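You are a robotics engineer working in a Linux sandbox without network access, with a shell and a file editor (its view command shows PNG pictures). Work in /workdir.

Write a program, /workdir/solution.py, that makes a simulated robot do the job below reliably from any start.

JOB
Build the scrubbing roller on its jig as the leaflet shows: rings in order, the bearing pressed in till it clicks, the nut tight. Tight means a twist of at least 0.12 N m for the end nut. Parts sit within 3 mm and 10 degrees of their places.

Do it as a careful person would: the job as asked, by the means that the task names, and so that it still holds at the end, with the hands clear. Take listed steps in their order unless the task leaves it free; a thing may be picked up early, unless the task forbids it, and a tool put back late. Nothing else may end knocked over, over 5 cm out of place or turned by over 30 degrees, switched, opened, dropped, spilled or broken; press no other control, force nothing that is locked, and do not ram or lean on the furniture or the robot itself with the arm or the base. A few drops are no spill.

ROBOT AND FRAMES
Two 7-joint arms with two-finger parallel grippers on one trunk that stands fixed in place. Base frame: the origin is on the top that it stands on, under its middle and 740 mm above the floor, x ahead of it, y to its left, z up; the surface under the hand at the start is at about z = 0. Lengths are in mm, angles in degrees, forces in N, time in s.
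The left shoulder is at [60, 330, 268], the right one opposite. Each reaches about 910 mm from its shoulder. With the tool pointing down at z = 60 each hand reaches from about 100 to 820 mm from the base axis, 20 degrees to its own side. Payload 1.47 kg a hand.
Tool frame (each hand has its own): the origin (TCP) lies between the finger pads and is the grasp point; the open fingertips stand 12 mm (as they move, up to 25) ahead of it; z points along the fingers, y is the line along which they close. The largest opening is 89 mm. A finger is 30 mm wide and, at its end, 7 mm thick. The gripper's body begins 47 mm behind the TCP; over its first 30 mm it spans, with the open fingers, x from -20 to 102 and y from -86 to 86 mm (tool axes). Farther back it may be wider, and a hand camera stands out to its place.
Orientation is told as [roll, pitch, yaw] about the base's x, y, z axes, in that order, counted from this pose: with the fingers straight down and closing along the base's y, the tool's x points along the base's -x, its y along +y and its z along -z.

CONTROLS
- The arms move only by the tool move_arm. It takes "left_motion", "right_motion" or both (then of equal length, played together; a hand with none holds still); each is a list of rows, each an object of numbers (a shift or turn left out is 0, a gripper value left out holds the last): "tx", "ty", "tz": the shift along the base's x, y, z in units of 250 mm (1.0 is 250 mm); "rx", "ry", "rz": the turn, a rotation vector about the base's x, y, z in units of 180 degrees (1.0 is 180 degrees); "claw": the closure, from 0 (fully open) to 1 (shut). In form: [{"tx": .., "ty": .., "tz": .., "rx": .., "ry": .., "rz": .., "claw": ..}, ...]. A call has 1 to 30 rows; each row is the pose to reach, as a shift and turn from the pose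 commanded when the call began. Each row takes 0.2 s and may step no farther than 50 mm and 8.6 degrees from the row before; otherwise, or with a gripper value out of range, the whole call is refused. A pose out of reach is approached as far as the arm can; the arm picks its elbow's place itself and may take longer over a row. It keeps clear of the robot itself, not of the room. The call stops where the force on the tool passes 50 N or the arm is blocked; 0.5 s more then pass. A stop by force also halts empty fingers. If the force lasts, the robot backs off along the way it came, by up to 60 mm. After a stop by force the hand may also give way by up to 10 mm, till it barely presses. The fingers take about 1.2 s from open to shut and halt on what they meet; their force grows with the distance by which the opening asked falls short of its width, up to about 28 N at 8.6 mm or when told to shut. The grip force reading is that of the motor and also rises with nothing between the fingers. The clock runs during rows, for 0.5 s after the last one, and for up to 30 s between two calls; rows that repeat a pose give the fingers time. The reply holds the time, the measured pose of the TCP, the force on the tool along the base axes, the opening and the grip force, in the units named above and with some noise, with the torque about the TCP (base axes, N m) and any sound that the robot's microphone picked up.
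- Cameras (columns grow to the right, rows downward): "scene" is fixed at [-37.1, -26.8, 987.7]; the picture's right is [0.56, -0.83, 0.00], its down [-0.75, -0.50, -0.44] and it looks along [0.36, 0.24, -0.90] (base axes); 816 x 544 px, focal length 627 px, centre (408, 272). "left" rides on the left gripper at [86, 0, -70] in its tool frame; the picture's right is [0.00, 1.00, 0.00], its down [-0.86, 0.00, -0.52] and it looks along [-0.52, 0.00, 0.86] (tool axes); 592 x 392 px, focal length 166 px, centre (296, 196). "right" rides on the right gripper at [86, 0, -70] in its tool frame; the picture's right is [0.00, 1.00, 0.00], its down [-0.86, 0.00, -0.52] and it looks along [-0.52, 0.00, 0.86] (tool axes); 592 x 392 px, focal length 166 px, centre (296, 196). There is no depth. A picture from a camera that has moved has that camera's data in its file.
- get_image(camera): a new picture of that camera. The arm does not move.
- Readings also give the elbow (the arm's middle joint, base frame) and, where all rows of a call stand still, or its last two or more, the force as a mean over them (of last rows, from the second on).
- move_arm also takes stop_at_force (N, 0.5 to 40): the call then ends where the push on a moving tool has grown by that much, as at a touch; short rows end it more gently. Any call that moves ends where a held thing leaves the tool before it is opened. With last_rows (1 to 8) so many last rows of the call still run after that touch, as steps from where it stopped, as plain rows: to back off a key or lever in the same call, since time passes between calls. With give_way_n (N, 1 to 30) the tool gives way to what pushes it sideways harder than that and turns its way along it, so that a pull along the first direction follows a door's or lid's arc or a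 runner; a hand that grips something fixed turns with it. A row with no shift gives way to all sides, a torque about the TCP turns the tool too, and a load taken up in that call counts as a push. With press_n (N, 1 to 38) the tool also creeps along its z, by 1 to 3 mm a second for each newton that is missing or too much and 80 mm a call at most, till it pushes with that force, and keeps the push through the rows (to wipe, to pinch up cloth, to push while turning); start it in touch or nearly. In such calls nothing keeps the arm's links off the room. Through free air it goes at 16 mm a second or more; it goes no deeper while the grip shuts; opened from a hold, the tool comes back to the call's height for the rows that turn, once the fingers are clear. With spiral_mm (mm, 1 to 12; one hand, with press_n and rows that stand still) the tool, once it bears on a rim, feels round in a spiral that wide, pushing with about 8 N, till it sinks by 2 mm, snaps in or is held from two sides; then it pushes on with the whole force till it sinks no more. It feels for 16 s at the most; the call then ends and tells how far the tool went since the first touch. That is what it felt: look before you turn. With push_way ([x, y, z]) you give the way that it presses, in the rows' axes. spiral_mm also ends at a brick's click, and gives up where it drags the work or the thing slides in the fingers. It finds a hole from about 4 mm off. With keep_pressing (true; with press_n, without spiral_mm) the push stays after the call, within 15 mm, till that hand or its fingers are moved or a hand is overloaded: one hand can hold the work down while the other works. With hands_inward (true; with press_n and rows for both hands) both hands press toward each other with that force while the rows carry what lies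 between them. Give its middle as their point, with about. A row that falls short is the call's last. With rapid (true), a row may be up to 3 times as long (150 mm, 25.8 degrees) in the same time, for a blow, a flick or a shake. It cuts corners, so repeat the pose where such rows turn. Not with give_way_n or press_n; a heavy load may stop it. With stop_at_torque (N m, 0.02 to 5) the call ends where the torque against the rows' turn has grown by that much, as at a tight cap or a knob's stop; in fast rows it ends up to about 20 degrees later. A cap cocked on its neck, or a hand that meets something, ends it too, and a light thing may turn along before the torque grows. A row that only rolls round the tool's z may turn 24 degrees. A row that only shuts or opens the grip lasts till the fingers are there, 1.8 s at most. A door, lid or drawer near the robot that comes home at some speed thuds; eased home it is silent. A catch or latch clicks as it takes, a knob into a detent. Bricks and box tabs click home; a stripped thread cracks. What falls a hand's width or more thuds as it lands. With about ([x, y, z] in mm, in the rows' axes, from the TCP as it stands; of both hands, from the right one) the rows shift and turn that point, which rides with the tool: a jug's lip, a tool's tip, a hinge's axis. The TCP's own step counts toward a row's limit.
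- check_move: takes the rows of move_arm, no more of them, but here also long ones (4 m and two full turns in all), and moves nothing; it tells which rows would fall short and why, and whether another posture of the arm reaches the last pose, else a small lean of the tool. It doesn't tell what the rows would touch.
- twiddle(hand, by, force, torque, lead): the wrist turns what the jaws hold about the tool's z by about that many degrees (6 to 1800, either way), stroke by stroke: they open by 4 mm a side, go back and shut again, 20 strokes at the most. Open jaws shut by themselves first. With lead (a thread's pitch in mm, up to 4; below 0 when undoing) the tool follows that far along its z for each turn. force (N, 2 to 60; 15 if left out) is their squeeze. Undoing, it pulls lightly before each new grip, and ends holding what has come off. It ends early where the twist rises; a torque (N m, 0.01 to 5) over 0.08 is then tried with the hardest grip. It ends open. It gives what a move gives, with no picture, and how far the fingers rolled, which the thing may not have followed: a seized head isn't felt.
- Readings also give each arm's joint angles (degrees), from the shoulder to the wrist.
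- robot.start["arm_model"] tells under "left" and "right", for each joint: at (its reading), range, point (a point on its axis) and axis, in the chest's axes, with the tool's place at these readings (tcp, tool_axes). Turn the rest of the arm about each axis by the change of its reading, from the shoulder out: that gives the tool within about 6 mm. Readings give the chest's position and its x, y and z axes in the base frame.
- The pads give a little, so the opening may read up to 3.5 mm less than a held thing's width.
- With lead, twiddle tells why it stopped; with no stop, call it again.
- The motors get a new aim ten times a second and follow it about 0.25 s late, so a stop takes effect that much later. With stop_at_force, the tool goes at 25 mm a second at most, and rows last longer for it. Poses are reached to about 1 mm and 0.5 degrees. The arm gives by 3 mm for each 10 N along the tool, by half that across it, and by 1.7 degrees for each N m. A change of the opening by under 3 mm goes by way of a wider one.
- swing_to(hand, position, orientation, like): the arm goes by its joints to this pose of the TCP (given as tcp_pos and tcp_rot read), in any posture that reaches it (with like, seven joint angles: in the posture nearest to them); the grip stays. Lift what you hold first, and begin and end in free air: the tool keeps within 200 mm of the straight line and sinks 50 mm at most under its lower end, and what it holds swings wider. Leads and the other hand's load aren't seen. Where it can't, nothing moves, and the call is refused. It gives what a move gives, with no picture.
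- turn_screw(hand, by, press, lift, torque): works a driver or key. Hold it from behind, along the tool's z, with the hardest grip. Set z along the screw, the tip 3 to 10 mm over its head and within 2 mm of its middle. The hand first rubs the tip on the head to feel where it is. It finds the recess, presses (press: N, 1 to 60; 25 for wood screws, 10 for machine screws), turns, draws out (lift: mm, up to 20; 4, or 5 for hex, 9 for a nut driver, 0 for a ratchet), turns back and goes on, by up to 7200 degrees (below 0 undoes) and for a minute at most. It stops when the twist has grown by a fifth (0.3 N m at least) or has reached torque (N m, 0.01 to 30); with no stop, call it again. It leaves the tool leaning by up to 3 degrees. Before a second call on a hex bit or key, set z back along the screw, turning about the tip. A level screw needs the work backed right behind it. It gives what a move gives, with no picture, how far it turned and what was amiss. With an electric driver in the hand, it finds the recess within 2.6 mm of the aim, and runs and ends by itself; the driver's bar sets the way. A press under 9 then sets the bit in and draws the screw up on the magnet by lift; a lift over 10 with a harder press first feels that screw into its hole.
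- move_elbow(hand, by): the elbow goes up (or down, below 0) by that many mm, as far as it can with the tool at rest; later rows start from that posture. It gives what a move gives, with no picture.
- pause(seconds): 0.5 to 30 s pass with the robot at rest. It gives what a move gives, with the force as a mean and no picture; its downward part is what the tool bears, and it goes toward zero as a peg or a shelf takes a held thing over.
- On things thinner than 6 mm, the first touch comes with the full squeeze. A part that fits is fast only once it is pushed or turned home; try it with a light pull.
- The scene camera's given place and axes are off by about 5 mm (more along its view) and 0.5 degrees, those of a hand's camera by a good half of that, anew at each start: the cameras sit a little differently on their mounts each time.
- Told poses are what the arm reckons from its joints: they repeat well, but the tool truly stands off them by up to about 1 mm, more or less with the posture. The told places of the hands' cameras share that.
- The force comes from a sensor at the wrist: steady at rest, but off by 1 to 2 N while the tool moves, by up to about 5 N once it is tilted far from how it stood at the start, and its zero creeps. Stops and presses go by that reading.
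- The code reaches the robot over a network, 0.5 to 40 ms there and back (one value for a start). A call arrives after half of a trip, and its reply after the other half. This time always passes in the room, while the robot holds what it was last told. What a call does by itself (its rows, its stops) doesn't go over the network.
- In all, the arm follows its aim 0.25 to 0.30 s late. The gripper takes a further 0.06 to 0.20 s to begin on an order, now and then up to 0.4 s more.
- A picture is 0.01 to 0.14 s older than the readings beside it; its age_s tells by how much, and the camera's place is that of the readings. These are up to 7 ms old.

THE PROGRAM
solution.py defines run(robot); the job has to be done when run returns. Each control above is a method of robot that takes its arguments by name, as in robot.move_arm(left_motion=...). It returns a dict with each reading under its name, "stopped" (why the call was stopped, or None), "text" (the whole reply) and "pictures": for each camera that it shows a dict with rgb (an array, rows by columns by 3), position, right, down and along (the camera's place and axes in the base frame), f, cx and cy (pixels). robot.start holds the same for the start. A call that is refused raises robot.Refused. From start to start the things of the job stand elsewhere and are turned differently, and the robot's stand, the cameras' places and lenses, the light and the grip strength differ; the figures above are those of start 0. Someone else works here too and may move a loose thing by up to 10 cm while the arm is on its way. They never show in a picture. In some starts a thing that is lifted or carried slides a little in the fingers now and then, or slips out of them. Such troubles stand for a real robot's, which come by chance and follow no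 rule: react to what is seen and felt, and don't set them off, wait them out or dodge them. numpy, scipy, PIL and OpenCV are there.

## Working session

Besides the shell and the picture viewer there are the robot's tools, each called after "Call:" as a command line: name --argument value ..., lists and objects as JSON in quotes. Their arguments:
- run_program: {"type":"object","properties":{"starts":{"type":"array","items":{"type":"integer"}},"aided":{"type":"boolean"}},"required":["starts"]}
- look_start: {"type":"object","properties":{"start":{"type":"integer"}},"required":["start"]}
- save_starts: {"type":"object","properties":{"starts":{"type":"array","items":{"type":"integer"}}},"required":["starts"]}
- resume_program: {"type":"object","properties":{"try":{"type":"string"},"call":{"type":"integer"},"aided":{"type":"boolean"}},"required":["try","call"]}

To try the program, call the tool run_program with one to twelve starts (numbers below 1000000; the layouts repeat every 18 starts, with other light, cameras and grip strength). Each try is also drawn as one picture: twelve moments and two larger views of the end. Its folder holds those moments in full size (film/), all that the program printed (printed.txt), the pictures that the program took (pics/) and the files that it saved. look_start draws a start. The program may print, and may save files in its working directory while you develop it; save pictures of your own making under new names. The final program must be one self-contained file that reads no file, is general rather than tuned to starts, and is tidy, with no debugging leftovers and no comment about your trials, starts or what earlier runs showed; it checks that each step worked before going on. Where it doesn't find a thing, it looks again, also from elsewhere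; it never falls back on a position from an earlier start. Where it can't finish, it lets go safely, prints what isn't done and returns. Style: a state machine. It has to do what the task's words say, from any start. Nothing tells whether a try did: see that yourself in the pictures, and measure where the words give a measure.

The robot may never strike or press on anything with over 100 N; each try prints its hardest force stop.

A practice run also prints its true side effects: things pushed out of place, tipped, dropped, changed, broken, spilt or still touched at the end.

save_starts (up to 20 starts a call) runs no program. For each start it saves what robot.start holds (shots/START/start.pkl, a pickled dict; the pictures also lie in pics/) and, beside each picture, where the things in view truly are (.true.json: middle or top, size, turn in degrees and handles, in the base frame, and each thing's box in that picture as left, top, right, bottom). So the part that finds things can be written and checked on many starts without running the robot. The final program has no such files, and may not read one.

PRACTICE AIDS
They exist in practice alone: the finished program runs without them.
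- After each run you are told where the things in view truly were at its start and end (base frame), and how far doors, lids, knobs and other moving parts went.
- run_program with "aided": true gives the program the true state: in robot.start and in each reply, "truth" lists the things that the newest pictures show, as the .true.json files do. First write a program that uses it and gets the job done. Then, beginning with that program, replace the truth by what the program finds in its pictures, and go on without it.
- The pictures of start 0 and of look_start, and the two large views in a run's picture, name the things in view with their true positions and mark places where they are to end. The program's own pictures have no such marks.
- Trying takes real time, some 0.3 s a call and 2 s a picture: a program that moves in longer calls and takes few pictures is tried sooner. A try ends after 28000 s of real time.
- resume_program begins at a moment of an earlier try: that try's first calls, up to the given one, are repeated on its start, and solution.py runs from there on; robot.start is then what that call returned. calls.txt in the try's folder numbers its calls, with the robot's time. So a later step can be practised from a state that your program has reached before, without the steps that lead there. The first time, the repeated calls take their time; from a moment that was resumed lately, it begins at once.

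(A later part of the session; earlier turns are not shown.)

View /workdir/v/bad.png

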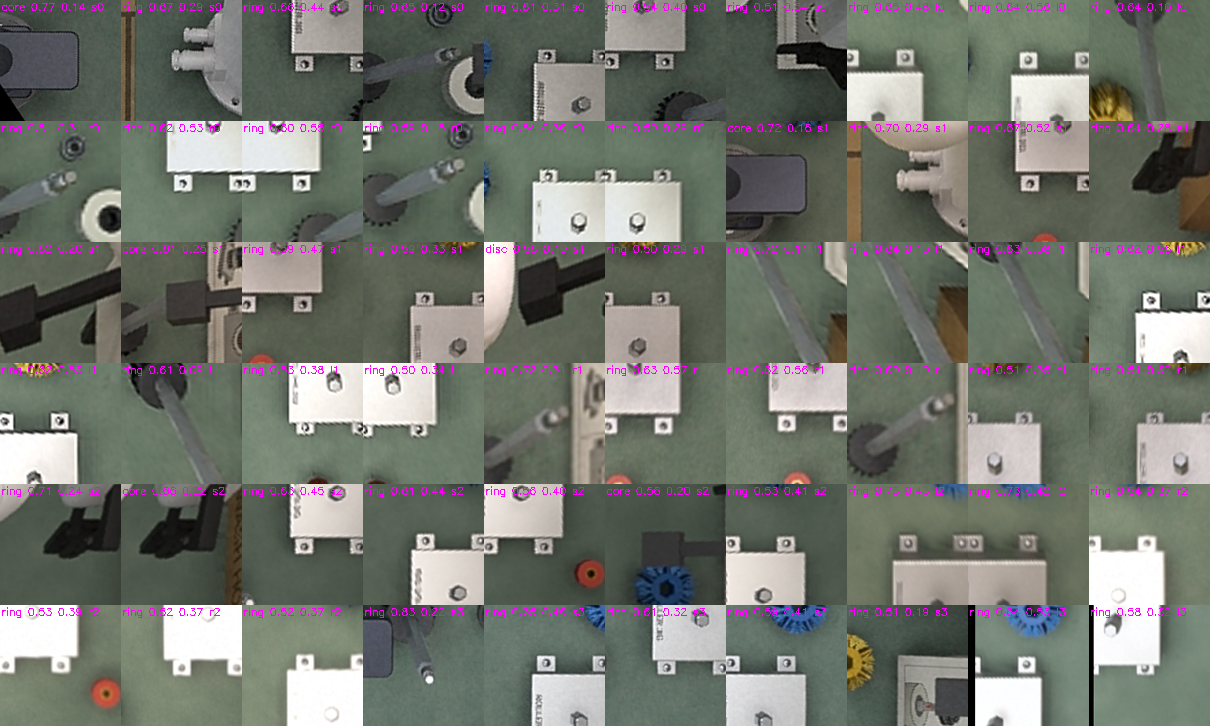

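```bash
cd /workdir; ls; wc -l src/*.py dev/*.py; cat src/a_head.py src/b_arm.py
```

```text
dev
pics
runs
shots
solution.py
src
start0
v
   92 src/a_head.py
  221 src/b_arm.py
  312 src/c_eye.py
   27 src/c_truth.py
  434 src/d_job.py
   38 src/z_dev.py
   58 dev/base.py
   21 dev/data.py
   31 dev/e1.py
    4 dev/e10.py
   24 dev/e2.py
   36 dev/e3.py
   31 dev/e4.py
   11 dev/e5.py
   17 dev/e6.py
   39 dev/e7.py
   30 dev/e8.py
    9 dev/e9.py
   27 dev/ev_find.py
   20 dev/ev_measure.py
   23 dev/lay.py
   11 dev/lib.py
   92 dev/m0.py
   19 dev/mont.py
   37 dev/tools.py
   15 dev/x.py
 1679 total
"""Builds the scrubbing roller on its jig.

The core goes on the jig's peg; eight rings, the end disc and the bearing go on
the core; the bearing is pressed till it clicks and the end nut is turned tight.
Lengths are in mm and angles in degrees, in the base frame unless said otherwise.
"""
import functools
import itertools
import math
from typing import NamedTuple

import cv2
import numpy as np
from scipy import ndimage, optimize
from scipy.spatial.transform import Rotation


# ---------------------------------------------------------------- the parts

class Kind(NamedTuple):
    name: str
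    radius: float
    height: float
    width: float  # between the jaws
    hold: float   # height of the TCP over the part's foot


CORE = Kind("roller core", 27.0, 188.0, 14.0, 155.0)
WHITE = Kind("climbing ring", 29.0, 16.0, 57.5, 23.0)
BLUE = Kind("blue brush ring", 28.5, 18.0, 56.5, 23.0)
YELLOW = Kind("yellow brush ring", 28.5, 18.0, 56.5, 23.0)
DISC = Kind("end disc", 22.5, 16.0, 44.0, 24.5)
BEARING = Kind("roller bearing", 13.0, 8.0, 26.0, 26.0)
NUT = Kind("end nut", 14.0, 15.0, 27.0, 26.0)
RINGS = (WHITE, BLUE, YELLOW)

# The round edges (radius, height over the foot) by which each part is measured.
CIRCLES = {CORE: ((24.0, 20.0),),
           WHITE: ((13.6, 16.0), (29.0, 16.0)),
           BLUE: ((15.6, 18.0),),
           YELLOW: ((15.6, 18.0),),
           DISC: ((5.4, 10.5), (13.9, 16.0), (17.6, 16.0), (22.3, 8.0)),
           BEARING: ((5.2, 8.0), (7.4, 8.0), (10.8, 8.0), (13.0, 8.0)),
           NUT: ((4.0, 15.0), (6.0, 15.0), (13.4, 15.0))}

# The leaflet's order, with the height at which each part's foot ends.
STEPS = ((CORE, 14.0), (WHITE, 34.0), (BLUE, 50.0), (YELLOW, 68.0), (BLUE, 86.0),
         (BLUE, 104.0), (YELLOW, 122.0), (BLUE, 140.0), (WHITE, 158.0),
         (DISC, 174.0), (BEARING, 184.5), (NUT, 194.0))

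PLATE_HALF, PLATE_TOP, PEG_TOP = 45.0, 14.0, 28.0
GEAR_HEIGHT = 20.0
HEX_END, SHAFT_TIP = 178.5, 202.0  # of the core on the jig
NUT_PITCH, NUT_TORQUE = 1.25, 0.2
KIT_RADIUS = 540.0  # what lies farther from the jig belongs to other work

FULL_GAP = 88.8
TRAVEL_Z = 258.0
TOOL_DOWN = np.diag([-1.0, 1.0, -1.0])
MAX_TRIES = 8


class Setback(Exception):
    """A step went wrong in a way that another try may mend."""


class Stuck(Exception):
    """The job cannot be finished."""


class Spot(NamedTuple):
    """Where a part is: its foot's middle, and the angle of a corner of its hexagon."""
    kind: Kind
    x: float
    y: float
    z: float = 0.0
    angle: float = 0.0

    @property
    def xy(self):
        return np.array([self.x, self.y])


def wrap(angle, period=360.0):
    return (angle + period / 2) % period - period / 2


def heading(angle):
    angle = np.radians(angle)
    return np.stack([np.cos(angle), np.sin(angle)], axis=-1)


# ---------------------------------------------------------------- moving

class Pose(NamedTuple):
    """A tool pose. Yaw is not wrapped; a lean above 0 lowers the camera's side."""
    x: float
    y: float
    z: float
    yaw: float
    lean: float = 0.0

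    @property
    def xy(self):
        return np.array([self.x, self.y])

    @property
    def xyz(self):
        return np.array([self.x, self.y, self.z])

    @property
    def axes(self):
        tilt = Rotation.from_euler("yz", [-self.lean, self.yaw], degrees=True)
        return tilt.as_matrix() @ TOOL_DOWN

    def at(self, **changes):
        return self._replace(**changes)

    def raised(self, by):
        return self._replace(z=self.z + by)


class Arm:
    """One arm with its gripper, moved by absolute poses."""

    def __init__(self, robot, side):
        self.robot, self.side = robot, side
        self.sign = 1 if side == "left" else -1
        shoulder = np.add(robot.start["arm_model"][side]["point"][0], robot.start["chest position"])
        self.shoulder = shoulder[:2]
        self.reply = robot.start
        self.load = None
        self.sounds = []
        self.camera_error = None
        self.resync()

    def read(self, name):
        return self.reply[f"{self.side}_{name}"]

    @property
    def gap(self):
        return self.read("finger_gap")

    def measured(self):
        turn = Rotation.from_euler("xyz", self.read("tcp_rot"), degrees=True)
        return np.array(self.read("tcp_pos"), float), turn.as_matrix() @ TOOL_DOWN

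    def resync(self):
        """Takes the measured pose for the commanded one, from which rows count."""
        self.aim, self.aim_axes = self.measured()
        self.aim_readings = 1
        _, pitch, yaw = self.read("tcp_rot")
        rough = self.azimuth(self.aim) - 180 + self.sign * self.read("joint angles")[6]
        self.pose = Pose(*self.aim, rough + wrap(yaw - rough), -pitch)

    def azimuth(self, point):
        return math.degrees(math.atan2(point[1] - self.shoulder[1], point[0] - self.shoulder[0]))

    def distance(self, point):
        return math.dist(point[:2], self.shoulder)

    def polar(self, distance, azimuth, z):
        """The pose at this place round the shoulder, with the last joint at its middle."""
        return Pose(*(self.shoulder + distance * heading(azimuth)), z, azimuth - 180)

    def route(self, goals, step=45.0, turn=8.0):
        """Poses through the goals, on arcs round the shoulder."""
        path = []
        for a, b in zip((self.pose, *goals), goals):
            first, last = (np.array([self.distance(p), self.azimuth(p), *p[2:]]) for p in (a, b))
            change = last - first
            arc = max(first[0], last[0]) * math.radians(change[1])
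            count = math.ceil(max(math.hypot(change[0], arc, change[2]) / step,
                                  math.hypot(*change[3:]) / turn, 1))
            for k in range(1, count + 1):
                distance, azimuth, *rest = first + change * k / count
                path.append(Pose(*(self.shoulder + distance * heading(azimuth)), *rest))
        return path

    def rows(self, path):
        rows = []
        for pose in path:
            shift = (pose.xyz - self.aim) / 250
            turn = Rotation.from_matrix(pose.axes @ self.aim_axes.T).as_rotvec() / math.pi
            rows.append(dict(zip(("tx", "ty", "tz", "rx", "ry", "rz"), map(float, (*shift, *turn)))))
        return rows

    def can(self, *goals):
        routes = (self.route(goals, step, 0.25 * step) for step in (100, 160, 250, 400))
        path = next((path for path in routes if len(path) <= 30), goals)
        reply = self.robot.check_move(**{f"{self.side}_motion": self.rows(path)})
        return "fall short" not in reply["text"]

    def call(self, control, **arguments):
        self.reply = control(**arguments)
        self.sounds += [line for line in self.reply["text"].splitlines() if line.startswith("heard")]

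    def play(self, path, **options):
        """Runs a path in one call; tells whether its end was reached."""
        self.call(self.robot.move_arm, **{f"{self.side}_motion": self.rows(path)}, **options)
        goal = path[-1]
        xyz, axes = self.measured()
        error = Rotation.from_matrix(axes @ goal.axes.T)
        reached = (not self.reply["stopped"] and "press_n" not in options
                   and math.dist(xyz, goal.xyz) < 3.0 and error.magnitude() < 0.03)
        if reached:
            # Each arrival scatters a little; the running mean finds the commanded pose.
            self.aim_readings = min(self.aim_readings + 1, 8)
            self.aim = goal.xyz + (xyz - goal.xyz) / self.aim_readings
            self.aim_axes = Rotation.from_rotvec(error.as_rotvec() / self.aim_readings).as_matrix() @ goal.axes
            self.pose = goal
        else:
            self.resync()
        self.check_load()
        return reached

    def follow(self, goals, step=45.0, turn=8.0, **options):
        path = self.route(goals, step, turn)
        return all(self.play(path[k:k + 24], **options) for k in range(0, len(path), 24))

    def go(self, *goals, step=45.0):
        """Moves through free air."""
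        for goal in goals:
            if not self.follow([goal], step) and (self.reply["stopped"] or not self.follow([goal], step)):
                raise Setback(f"the {self.side} arm did not get where it was sent")

    def feel(self, goal, step=5.0, force=4.0):
        """Moves slowly and stops at a touch; tells whether the goal was reached."""
        return self.follow([goal], step, stop_at_force=force)

    def grip(self, gap):
        self.call(self.robot.move_arm, **{f"{self.side}_motion": [{"claw": max(1 - gap / FULL_GAP, 0.0)}]})

    def release(self, gap):
        self.load = None
        self.grip(gap)

    def check_load(self):
        if self.load is None:
            return
        if "left the tool" in (self.reply["stopped"] or "") or self.gap < self.load.width - 5:
            kind, self.load = self.load, None
            raise Setback(f"the {kind.name} slipped out of the hand")

    def rise(self):
        if self.pose.z < TRAVEL_Z - 5:
            self.go(self.pose.at(z=TRAVEL_Z))

    def park(self):
        rest = self.polar(330, 70 * self.sign, 330)
        if math.dist(self.pose.xyz, rest.xyz) > 10:
            self.rise()
            self.go(rest)

    def look(self):
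        picture = self.robot.get_image(camera=self.side)["pictures"][self.side]
        return View(picture, self.camera_error)


# ---------------------------------------------------------------- keeping clear

def finger_reach(gap):
    """How far the fingertips stand ahead of the TCP."""
    return 25.0 - 13.0 * ((gap - 14.0) / 75.0) ** 2


def open_gap(kind):
    return 44.0 if kind is CORE else kind.width + 22.0


@functools.lru_cache
def hand_points(gap):
    """Points that fill the hand, in the tool frame."""
    half = gap / 2
    boxes = (((-15, 15), (half, half + 8), (-12, finger_reach(gap))),  # finger
             ((-15, 15), (half, half + 22), (-30, -12)),               # knuckle
             ((-15, 15), (40, 60 + 0.3 * gap), (-77, -30)),            # linkage
             ((-24, 24), (0, 52), (-80, -47)),                         # palm
             ((-40, 40), (0, 52), (-150, -80)),                        # body
             ((-58, -40), (0, 18), (-125, -80)),                       # plug
             ((24, 105), (0, 14), (-100, -56)),                        # camera
             ((-50, 50), (0, 50), (-230, -150)))                       # wrist
    points = np.array([point for box in boxes for point in itertools.product(
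        *(np.linspace(low, high, math.ceil((high - low) / 18) + 1) for low, high in box))])
    return np.vstack([points, points * [1, -1, 1]])


def clearance(points, posts, walls):
    """The least distance of the points from the walls and from upright posts (x, y, radius, top)."""
    posts = np.array(posts)
    sideways = np.linalg.norm(points[:, None, :2] - posts[:, :2], axis=2) - posts[:, 2]
    from_posts = np.maximum(sideways, points[:, 2:] - posts[:, 3]).min()
    return min(from_posts, walls.distance(points).min())


def grasp_pose(spot, yaw, lean):
    """The pose that takes a part. A leaning hand takes it near the pads' lower corner."""
    kind = spot.kind
    if kind is CORE or not lean:
        return Pose(spot.x, spot.y, spot.z + kind.hold, yaw, lean)
    reach = finger_reach(kind.width)
    axes = Pose(0, 0, 0, yaw, lean).axes
    corner = axes @ [math.copysign(15.0, lean), 0, reach]
    contact = axes @ [math.copysign(7.0, lean), 0, reach - 4]
    return Pose(*(spot.xy - contact[:2]), spot.z + kind.hold - reach - corner[2], yaw, lean)


def overreach(arm, pose):
    """How far the wrist would be outside the ring round the shoulder in which the arm works."""
    distance = arm.distance(pose.xyz - 250 * pose.axes[:, 2])
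    return max(205 - distance, distance - 660, 0)
```

```bash
cd /workdir; cat src/c_eye.py
```

```text
# ---------------------------------------------------------------- seeing

class View:
    """A picture and the pose of its camera, mended by the camera's known error."""

    def __init__(self, picture, error=None):
        self.rgb = np.asarray(picture["rgb"], np.float32)
        self.focal = picture["f"]
        self.centre = np.array([picture["cx"], picture["cy"]]) - 0.5
        self.told_position = np.array(picture["position"], float)
        self.told_axes = np.array([picture["right"], picture["down"], picture["along"]], float).T
        self.mend(np.zeros(6) if error is None else error)

    def mend(self, error):
        """The error is a shift and a turn (rotation vector) in the camera's own axes."""
        self.position = self.told_position + self.told_axes @ error[:3]
        self.axes = self.told_axes @ Rotation.from_rotvec(error[3:], degrees=True).as_matrix()

    def pixels(self, points):
        local = (points - self.position) @ self.axes
        return self.centre + self.focal * local[..., :2] / np.maximum(local[..., 2:], 1.0)

    def on_level(self, pixels, z):
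        """Where the rays of the pixels meet a level plane."""
        rays = np.column_stack([(pixels - self.centre) / self.focal, np.ones(len(pixels))]) @ self.axes.T
        return self.position[:2] + rays[:, :2] * (z - self.position[2]) / rays[:, 2:]

    def azimuth(self, xy):
        return math.degrees(math.atan2(xy[1] - self.position[1], xy[0] - self.position[0]))

    def sample(self, image, points):
        """An image's values at a two-dimensional array of points; 0 outside the picture."""
        return cv2.remap(image, self.pixels(points).astype(np.float32), None, cv2.INTER_LINEAR)

    def smooth(self):
        return cv2.GaussianBlur(self.rgb, (0, 0), 0.7)

    def colours(self):
        """Masks by colour, judged against the green mat so that light and cast drop out."""
        logs = np.log(self.smooth + 3)
        tint = np.dstack([logs[..., 0] - logs[..., 1], logs[..., 2] - logs[..., 1], logs[..., 1]])
        table = self.sample(tint, level_grid((80, 520), (-700, 700), 8, 0)).reshape(-1, 3)
        green = table[(table[:, 0] < -0.05) & (table[:, 1] < 0.03)]
        red, blue, light = np.moveaxis(tint - (np.median(green, axis=0) if len(green) else 0), 2, 0)
        mat = (np.hypot(red, blue) < 0.08) & (light > -0.75) & (light < 0.4)
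        grey = ~mat & (np.abs(red - 0.12) < 0.25) & (np.abs(blue - 0.15) < 0.25)
        masks = {"mat": mat, "grey": grey,
                 "white": grey & (light > 0.25),
                 "dark": (grey & (light < 0.05)) | (light < -1.2),
                 "blue": (red < -0.1) & (blue > 0.3),
                 "yellow": (red < 0.6) & (blue < -0.35),
                 "red": (red > 0.55) & (blue > -0.45)}
        return {name: mask.astype(np.float32) for name, mask in masks.items()}


def level_grid(xs, ys, step, z):
    x, y = np.meshgrid(np.arange(*xs, step), np.arange(*ys, step), indexing="ij")
    return np.dstack([x, y, np.full(x.shape, z)]).astype(float)


def ring_mean(image, inner, outer, step):
    """At each cell, the image's mean over a ring round it."""
    span = np.arange(-math.ceil(outer / step), math.ceil(outer / step) + 1) * step
    radius = np.hypot(span[:, None], span)
    kernel = ((radius >= inner) & (radius <= outer)).astype(np.float32)
    return cv2.filter2D(image, -1, kernel / kernel.sum(), borderType=cv2.BORDER_CONSTANT)


# ---- edges: each is an array of rows (x, y, z, normal x, normal y) about a thing's foot

def circle(radius, z, count=48):
    normals = heading(np.arange(count) * 360 / count)
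    return np.column_stack([radius * normals, np.full(count, z), normals])


def polygon(sides, inradius, z, angle, spread):
    """Points along the sides of a regular polygon whose first side faces this angle."""
    return np.array([[*(inradius * heading(a) + t * heading(a + 90)), z, *heading(a)]
                     for a in angle + np.arange(sides) * 360 / sides for t in spread])


def shaft_lines(view, spot, radius, low, high):
    """The two sides of a length of the upright core, as the camera sees them."""
    across = heading(view.azimuth(spot.xy) + 90)
    return np.array([[*(side * radius * across), z, *across]
                     for side in (-1, 1) for z in np.linspace(low, high, 14)])


def shaft_corners(view, spot, angle):
    """The corners of the hexagonal shaft that the camera can see."""
    across = heading(view.azimuth(spot.xy) + 90)
    return np.array([[*(8.0 * heading(corner)), z, *across] for corner in angle + np.arange(0, 360, 60)
                     if abs(wrap(corner - view.azimuth(spot.xy))) > 60 for z in np.linspace(90, 160, 15)])


def hex_bore(kind, angle):
    along = np.linspace(-3.2, 3.2, 6)
    return np.vstack([polygon(6, 7.2, kind.height - 1, angle + 30, along),
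                      polygon(6, 8.4, kind.height, angle + 30, 1.2 * along)])


def outline(view, spot):
    """The edges of a part that do not depend on how it is turned."""
    edges = [circle(radius, z) for radius, z in CIRCLES[spot.kind]]
    if spot.kind is CORE:
        edges.append(shaft_lines(view, spot, 7.6, 45, 160))
    if spot.kind in RINGS:
        edges.append(circle(7.5, spot.kind.height - 1))
    return np.vstack(edges)


def edge_match(view, edges, places):
    """For each place, how clearly the picture shows these edges there (0 to 1)."""
    reach = 0.7 * math.dist(view.position, places[0] + edges[:, :3].mean(axis=0)) / view.focal
    points = places[:, None] + edges[:, :3]
    contrasts = []
    for way in (edges[:, 3:], edges[:, :2:-1] * [-1, 1]):
        step = reach * np.column_stack([way, np.zeros(len(way))])
        ahead, behind = view.sample(view.smooth, points + step), view.sample(view.smooth, points - step)
        contrasts.append(np.linalg.norm(ahead - behind, axis=2) / np.sqrt((ahead + behind).sum(axis=2) + 30))
    across = np.maximum(contrasts[0] - contrasts[1], 0)
    return (across / (across + 1.0)).mean(axis=1)


def best_place(view, edges, place, reach):
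    """The place within reach, on the same level, at which the edges match best; and the match."""
    for step, span in ((1.0, reach), (0.2, 1.0)):
        places = place + level_grid((-span, span + step / 2), (-span, span + step / 2), step, 0).reshape(-1, 3)
        matches = edge_match(view, edges, places)
        place = places[matches.argmax()]
    return place, matches.max()


def best_angle(view, edges_at, place, angles):
    matches = [edge_match(view, edges_at(angle), place[None])[0] for angle in angles]
    return float(angles[np.argmax(matches)])


# ---- the jig

def plate_edges(angle, count=17):
    return polygon(4, PLATE_HALF, PLATE_TOP, angle, np.linspace(-41, 41, count))


def find_jig(view):
    """The grey square plate with mat all round it. The angle is that of a flat of its peg."""
    step = 3.0
    grid = level_grid((120, 560), (-620, 620), step, PLATE_TOP)
    plate, mat = (view.sample(view.colours[name], grid) for name in ("grey", "mat"))
    score = ring_mean(plate, 14, 42, step) ** 2 * ring_mean(mat, 64, 80, step)
    found = []
    for _ in range(3):
        place = grid[np.unravel_index(score.argmax(), score.shape)] * [1, 1, 0]
        score[np.linalg.norm(grid[..., :2] - place[:2], axis=2) < 60] = 0
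        near = place + level_grid((-8, 9), (-8, 9), 2, 0).reshape(-1, 3)
        angle = max(range(-45, 45, 3), key=lambda a: edge_match(view, plate_edges(a), near).max())
        found.append((*best_place(view, plate_edges(angle), place, 10), angle))
    place, match, angle = max(found, key=lambda item: item[1])
    if match < 0.35:
        return None
    return Spot(None, *place, max(angle, angle + 90, key=lambda a: lug_share([view], Spot(None, *place, a))))


def lug_share(views, jig):
    """How much of the jig's four lugs shows if the peg's corners point their way."""
    lugs = np.array([[[*(jig.xy + x * heading(jig.angle) + y * heading(jig.angle + 90)), 4.0]
                      for x in (-33, -22, 22, 33) for y in (-56, -53, 53, 56)]])
    return np.mean([view.sample(view.colours["grey"], lugs) for view in views])


def plate_edge_pixels(view, jig, reach):
    """Where the picture has the plate's upper edges, and which side each point belongs to."""
    edges = plate_edges(jig.angle, 28)
    outward = np.column_stack([edges[:, 3:], np.zeros(len(edges))])
    offsets = np.arange(-reach - 1, reach + 1.01, 0.1)
    points = (edges[:, :3] + [jig.x, jig.y, 0])[:, None] + offsets[:, None] * outward[:, None]
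    profile = view.sample(view.smooth, points).mean(axis=2)
    fall = -ndimage.gaussian_filter1d(profile, 5, axis=1, order=1)[:, 10:-10]
    best = fall.argmax(axis=1)
    good = (best > 0) & (best < fall.shape[1] - 1) & (fall.max(axis=1) > 0.4)
    return view.pixels(points[np.arange(len(edges)), best + 10])[good], np.repeat(np.arange(4), 28)[good]


def fit_camera(views, jig):
    """A hand camera's error and the jig's place, from views of the plate from several sides."""
    def misfit(values):
        error, xy, angle, glare = values[:6], values[6:8], values[8], values[9]
        parts = [error / [10, 10, 10, 1.5, 1.5, 1.5], [glare]]
        for view, (pixels, sides) in zip(views, seen):
            view.mend(error)
            size = math.dist(view.position, (*xy, PLATE_TOP)) / view.focal
            out = ((view.on_level(pixels, PLATE_TOP) - xy) * heading(angle + 90 * sides)).sum(axis=1)
            parts.append((out - PLATE_HALF) / size - glare)
        return np.concatenate(parts)

    seen = []
    for view in views:
        place, _ = best_place(view, plate_edges(jig.angle), np.array([jig.x, jig.y, 0.0]), 14)
        seen.append(plate_edge_pixels(view, jig._replace(x=place[0], y=place[1]), 3.0))
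    values = np.array([0, 0, 0, 0, 0, 0, jig.x, jig.y, jig.angle, 0], float)
    for loss, scale in (("soft_l1", 0.5), ("cauchy", 0.25), ("cauchy", 0.2)):
        values = optimize.least_squares(misfit, values, loss=loss, f_scale=scale).x
        spread = np.median(np.abs(misfit(values)))
        jig = Spot(None, values[6], values[7], 0.0, values[8])
        seen = [plate_edge_pixels(view, jig, 2.0) for view in views]
    if spread > 0.4 or sum(len(sides) for _, sides in seen) < 150:
        raise Setback("the views of the jig do not agree")
    return values[:6], max(jig, jig._replace(angle=jig.angle + 90), key=lambda spot: lug_share(views, spot))


class Walls:
    """What stands behind the jig (leaflet, cartons), as one block from where the mat ends."""
    STEP, HEIGHT = 4.0, 150.0

    def __init__(self, view, jig):
        grid = level_grid((jig.x + 70, 900), (-1000, 1000), self.STEP, 0)
        self.corner = grid[0, 0, :2]
        taken = (view.sample(view.colours["mat"], grid) < 0.5).astype(np.uint8)
        taken = cv2.morphologyEx(taken, cv2.MORPH_OPEN, cv2.getStructuringElement(cv2.MORPH_ELLIPSE, (21, 21)))
        self.map = self.STEP * (ndimage.distance_transform_edt(1 - taken) - ndimage.distance_transform_edt(taken))

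    def distance(self, points):
        cells = (points[:, :2] - self.corner) / self.STEP
        level = ndimage.map_coordinates(self.map, cells.T, order=1, mode="nearest")
        return np.maximum(level + self.STEP * np.maximum(-cells[:, 0], 0), points[:, 2] - self.HEIGHT)


# ---- the parts

def behind_stack(view, grid, jig, top):
    """The cells of a level grid that the parts on the jig hide from the camera."""
    hidden = np.zeros(grid.shape[:2], bool)
    for z in np.linspace(PLATE_TOP, SHAFT_TIP + 8, 14) if top > PLATE_TOP else ():
        scale = (view.position[2] - grid[0, 0, 2]) / (view.position[2] - z)
        middle = view.position[:2] + scale * (jig.xy - view.position[:2])
        hidden |= np.linalg.norm(grid[..., :2] - middle, axis=2) < scale * (34 if z < top + 15 else 14)
    return hidden


def find_parts(view, jig, top):
    """The loose parts that a picture shows: patches of the right colour and size, with mat round them."""
    step = 2.5
    span = (-40, 640), (jig.y - KIT_RADIUS, jig.y + KIT_RADIUS)
    grid = level_grid(*span, step, 11)
    masks = {name: view.sample(mask, grid) for name, mask in view.colours.items()}
    hidden = behind_stack(view, grid, jig, top)
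    for name, mask in masks.items():
        mask[hidden] = name == "mat"
    on_plate = np.linalg.norm(grid[..., :2] - jig.xy, axis=2) < 68
    masks["clear"] = np.maximum(masks["mat"], on_plate)

    def share(name, inner, outer, low=0.0, high=1.0):
        return np.clip((ring_mean(masks[name], inner, outer, step) - low) / (high - low), 0, 1)

    shaft = np.mean([view.sample(view.colours["grey"], level_grid(*span, step, z))
                     for z in range(60, 170, 25)], axis=0)
    shaft = cv2.dilate(shaft, np.ones((3, 3)))
    free = share("clear", 36, 46, 0.1, 0.7)
    scores = {
        BLUE: share("blue", 9, 26) * free,
        YELLOW: share("yellow", 9, 26) * free,
        WHITE: share("white", 17, 26) * share("dark", 0, 11, 0, 0.7) * free,
        NUT: share("red", 6, 12, 0, 0.8) * share("clear", 20, 30, 0.1, 0.6),
        BEARING: share("grey", 5, 12) * share("mat", 17, 26, 0.3, 0.85),
        DISC: share("dark", 7, 20) * share("clear", 26, 33, 0.2, 0.85) * (1 - 0.25 * shaft),
        CORE: share("dark", 10, 26) * share("clear", 33, 43, 0.3, 0.75) * (0.3 + 0.7 * shaft),
    }
    kinds, stack = list(scores), np.array(list(scores.values()))
    askew = np.linalg.norm(grid[..., :2] - view.position[:2], axis=2) > 1.25 * view.position[2]
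    from_jig = np.linalg.norm(grid[..., :2] - jig.xy, axis=2)
    stack[:, askew | (from_jig < 40) | (from_jig > KIT_RADIUS) | (np.linalg.norm(grid[..., :2], axis=2) < 70)] = 0
    spots = []
    while stack.max() > 0.5:
        index, row, column = np.unravel_index(stack.argmax(), stack.shape)
        spot = Spot(kinds[index], *grid[row, column, :2])
        near = np.linalg.norm(grid[..., :2] - spot.xy, axis=2) < spot.kind.radius + 12
        place, match = best_place(view, outline(view, spot), np.array([*spot.xy, 0.0]), 7)
        spots.append(spot._replace(angle=(float(stack.max()),match)))
        stack[:, near] = 0
    return spots


def measure_part(view, spot, reach):
    """The exact place and angle of a part near a spot, from a close picture; None if it is not there."""
    place, match = best_place(view, outline(view, spot), np.array(spot[1:4], float), reach)
    spot = Spot(spot.kind, *place)
    angles = np.arange(0, 60, 1.0)
    if spot.kind in RINGS:
        spot = spot._replace(angle=best_angle(view, lambda a: hex_bore(spot.kind, a), place, angles))
    if spot.kind is CORE:
        place, _ = best_place(view, shaft_lines(view, spot, 7.6, 90, 160), place, 0)
        spot = spot._replace(angle=best_angle(view, lambda a: shaft_corners(view, spot, a), place, angles))
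    return spot, match


def tip_edges(view, spot):
    """The edges of the core's upper end: thread, journal and the end of the hexagon."""
    return np.vstack([circle(3.6, CORE.height), shaft_lines(view, spot, 4.0, 180, 187),
                      shaft_lines(view, spot, 5.0, 168, 178)])


def height_on_jig(view, kind, peg, seat):
    """The height of the foot of the uppermost such part on the jig's axis; None if there is none."""
    spot = Spot(kind, *peg.xy)
    edges = tip_edges(view, spot) if kind is CORE else outline(view, spot)
    heights = np.arange(seat - 24, seat + 20 if kind is CORE else SHAFT_TIP + 4, 0.5)
    across = np.append(heading(view.azimuth(peg.xy) + 90), 0)
    axis = np.array([[*peg.xy, z] for z in heights])
    matches = np.max([edge_match(view, edges, axis + shift * across) for shift in np.arange(-2, 2.1, 0.5)], axis=0)
    return heights, matches
```

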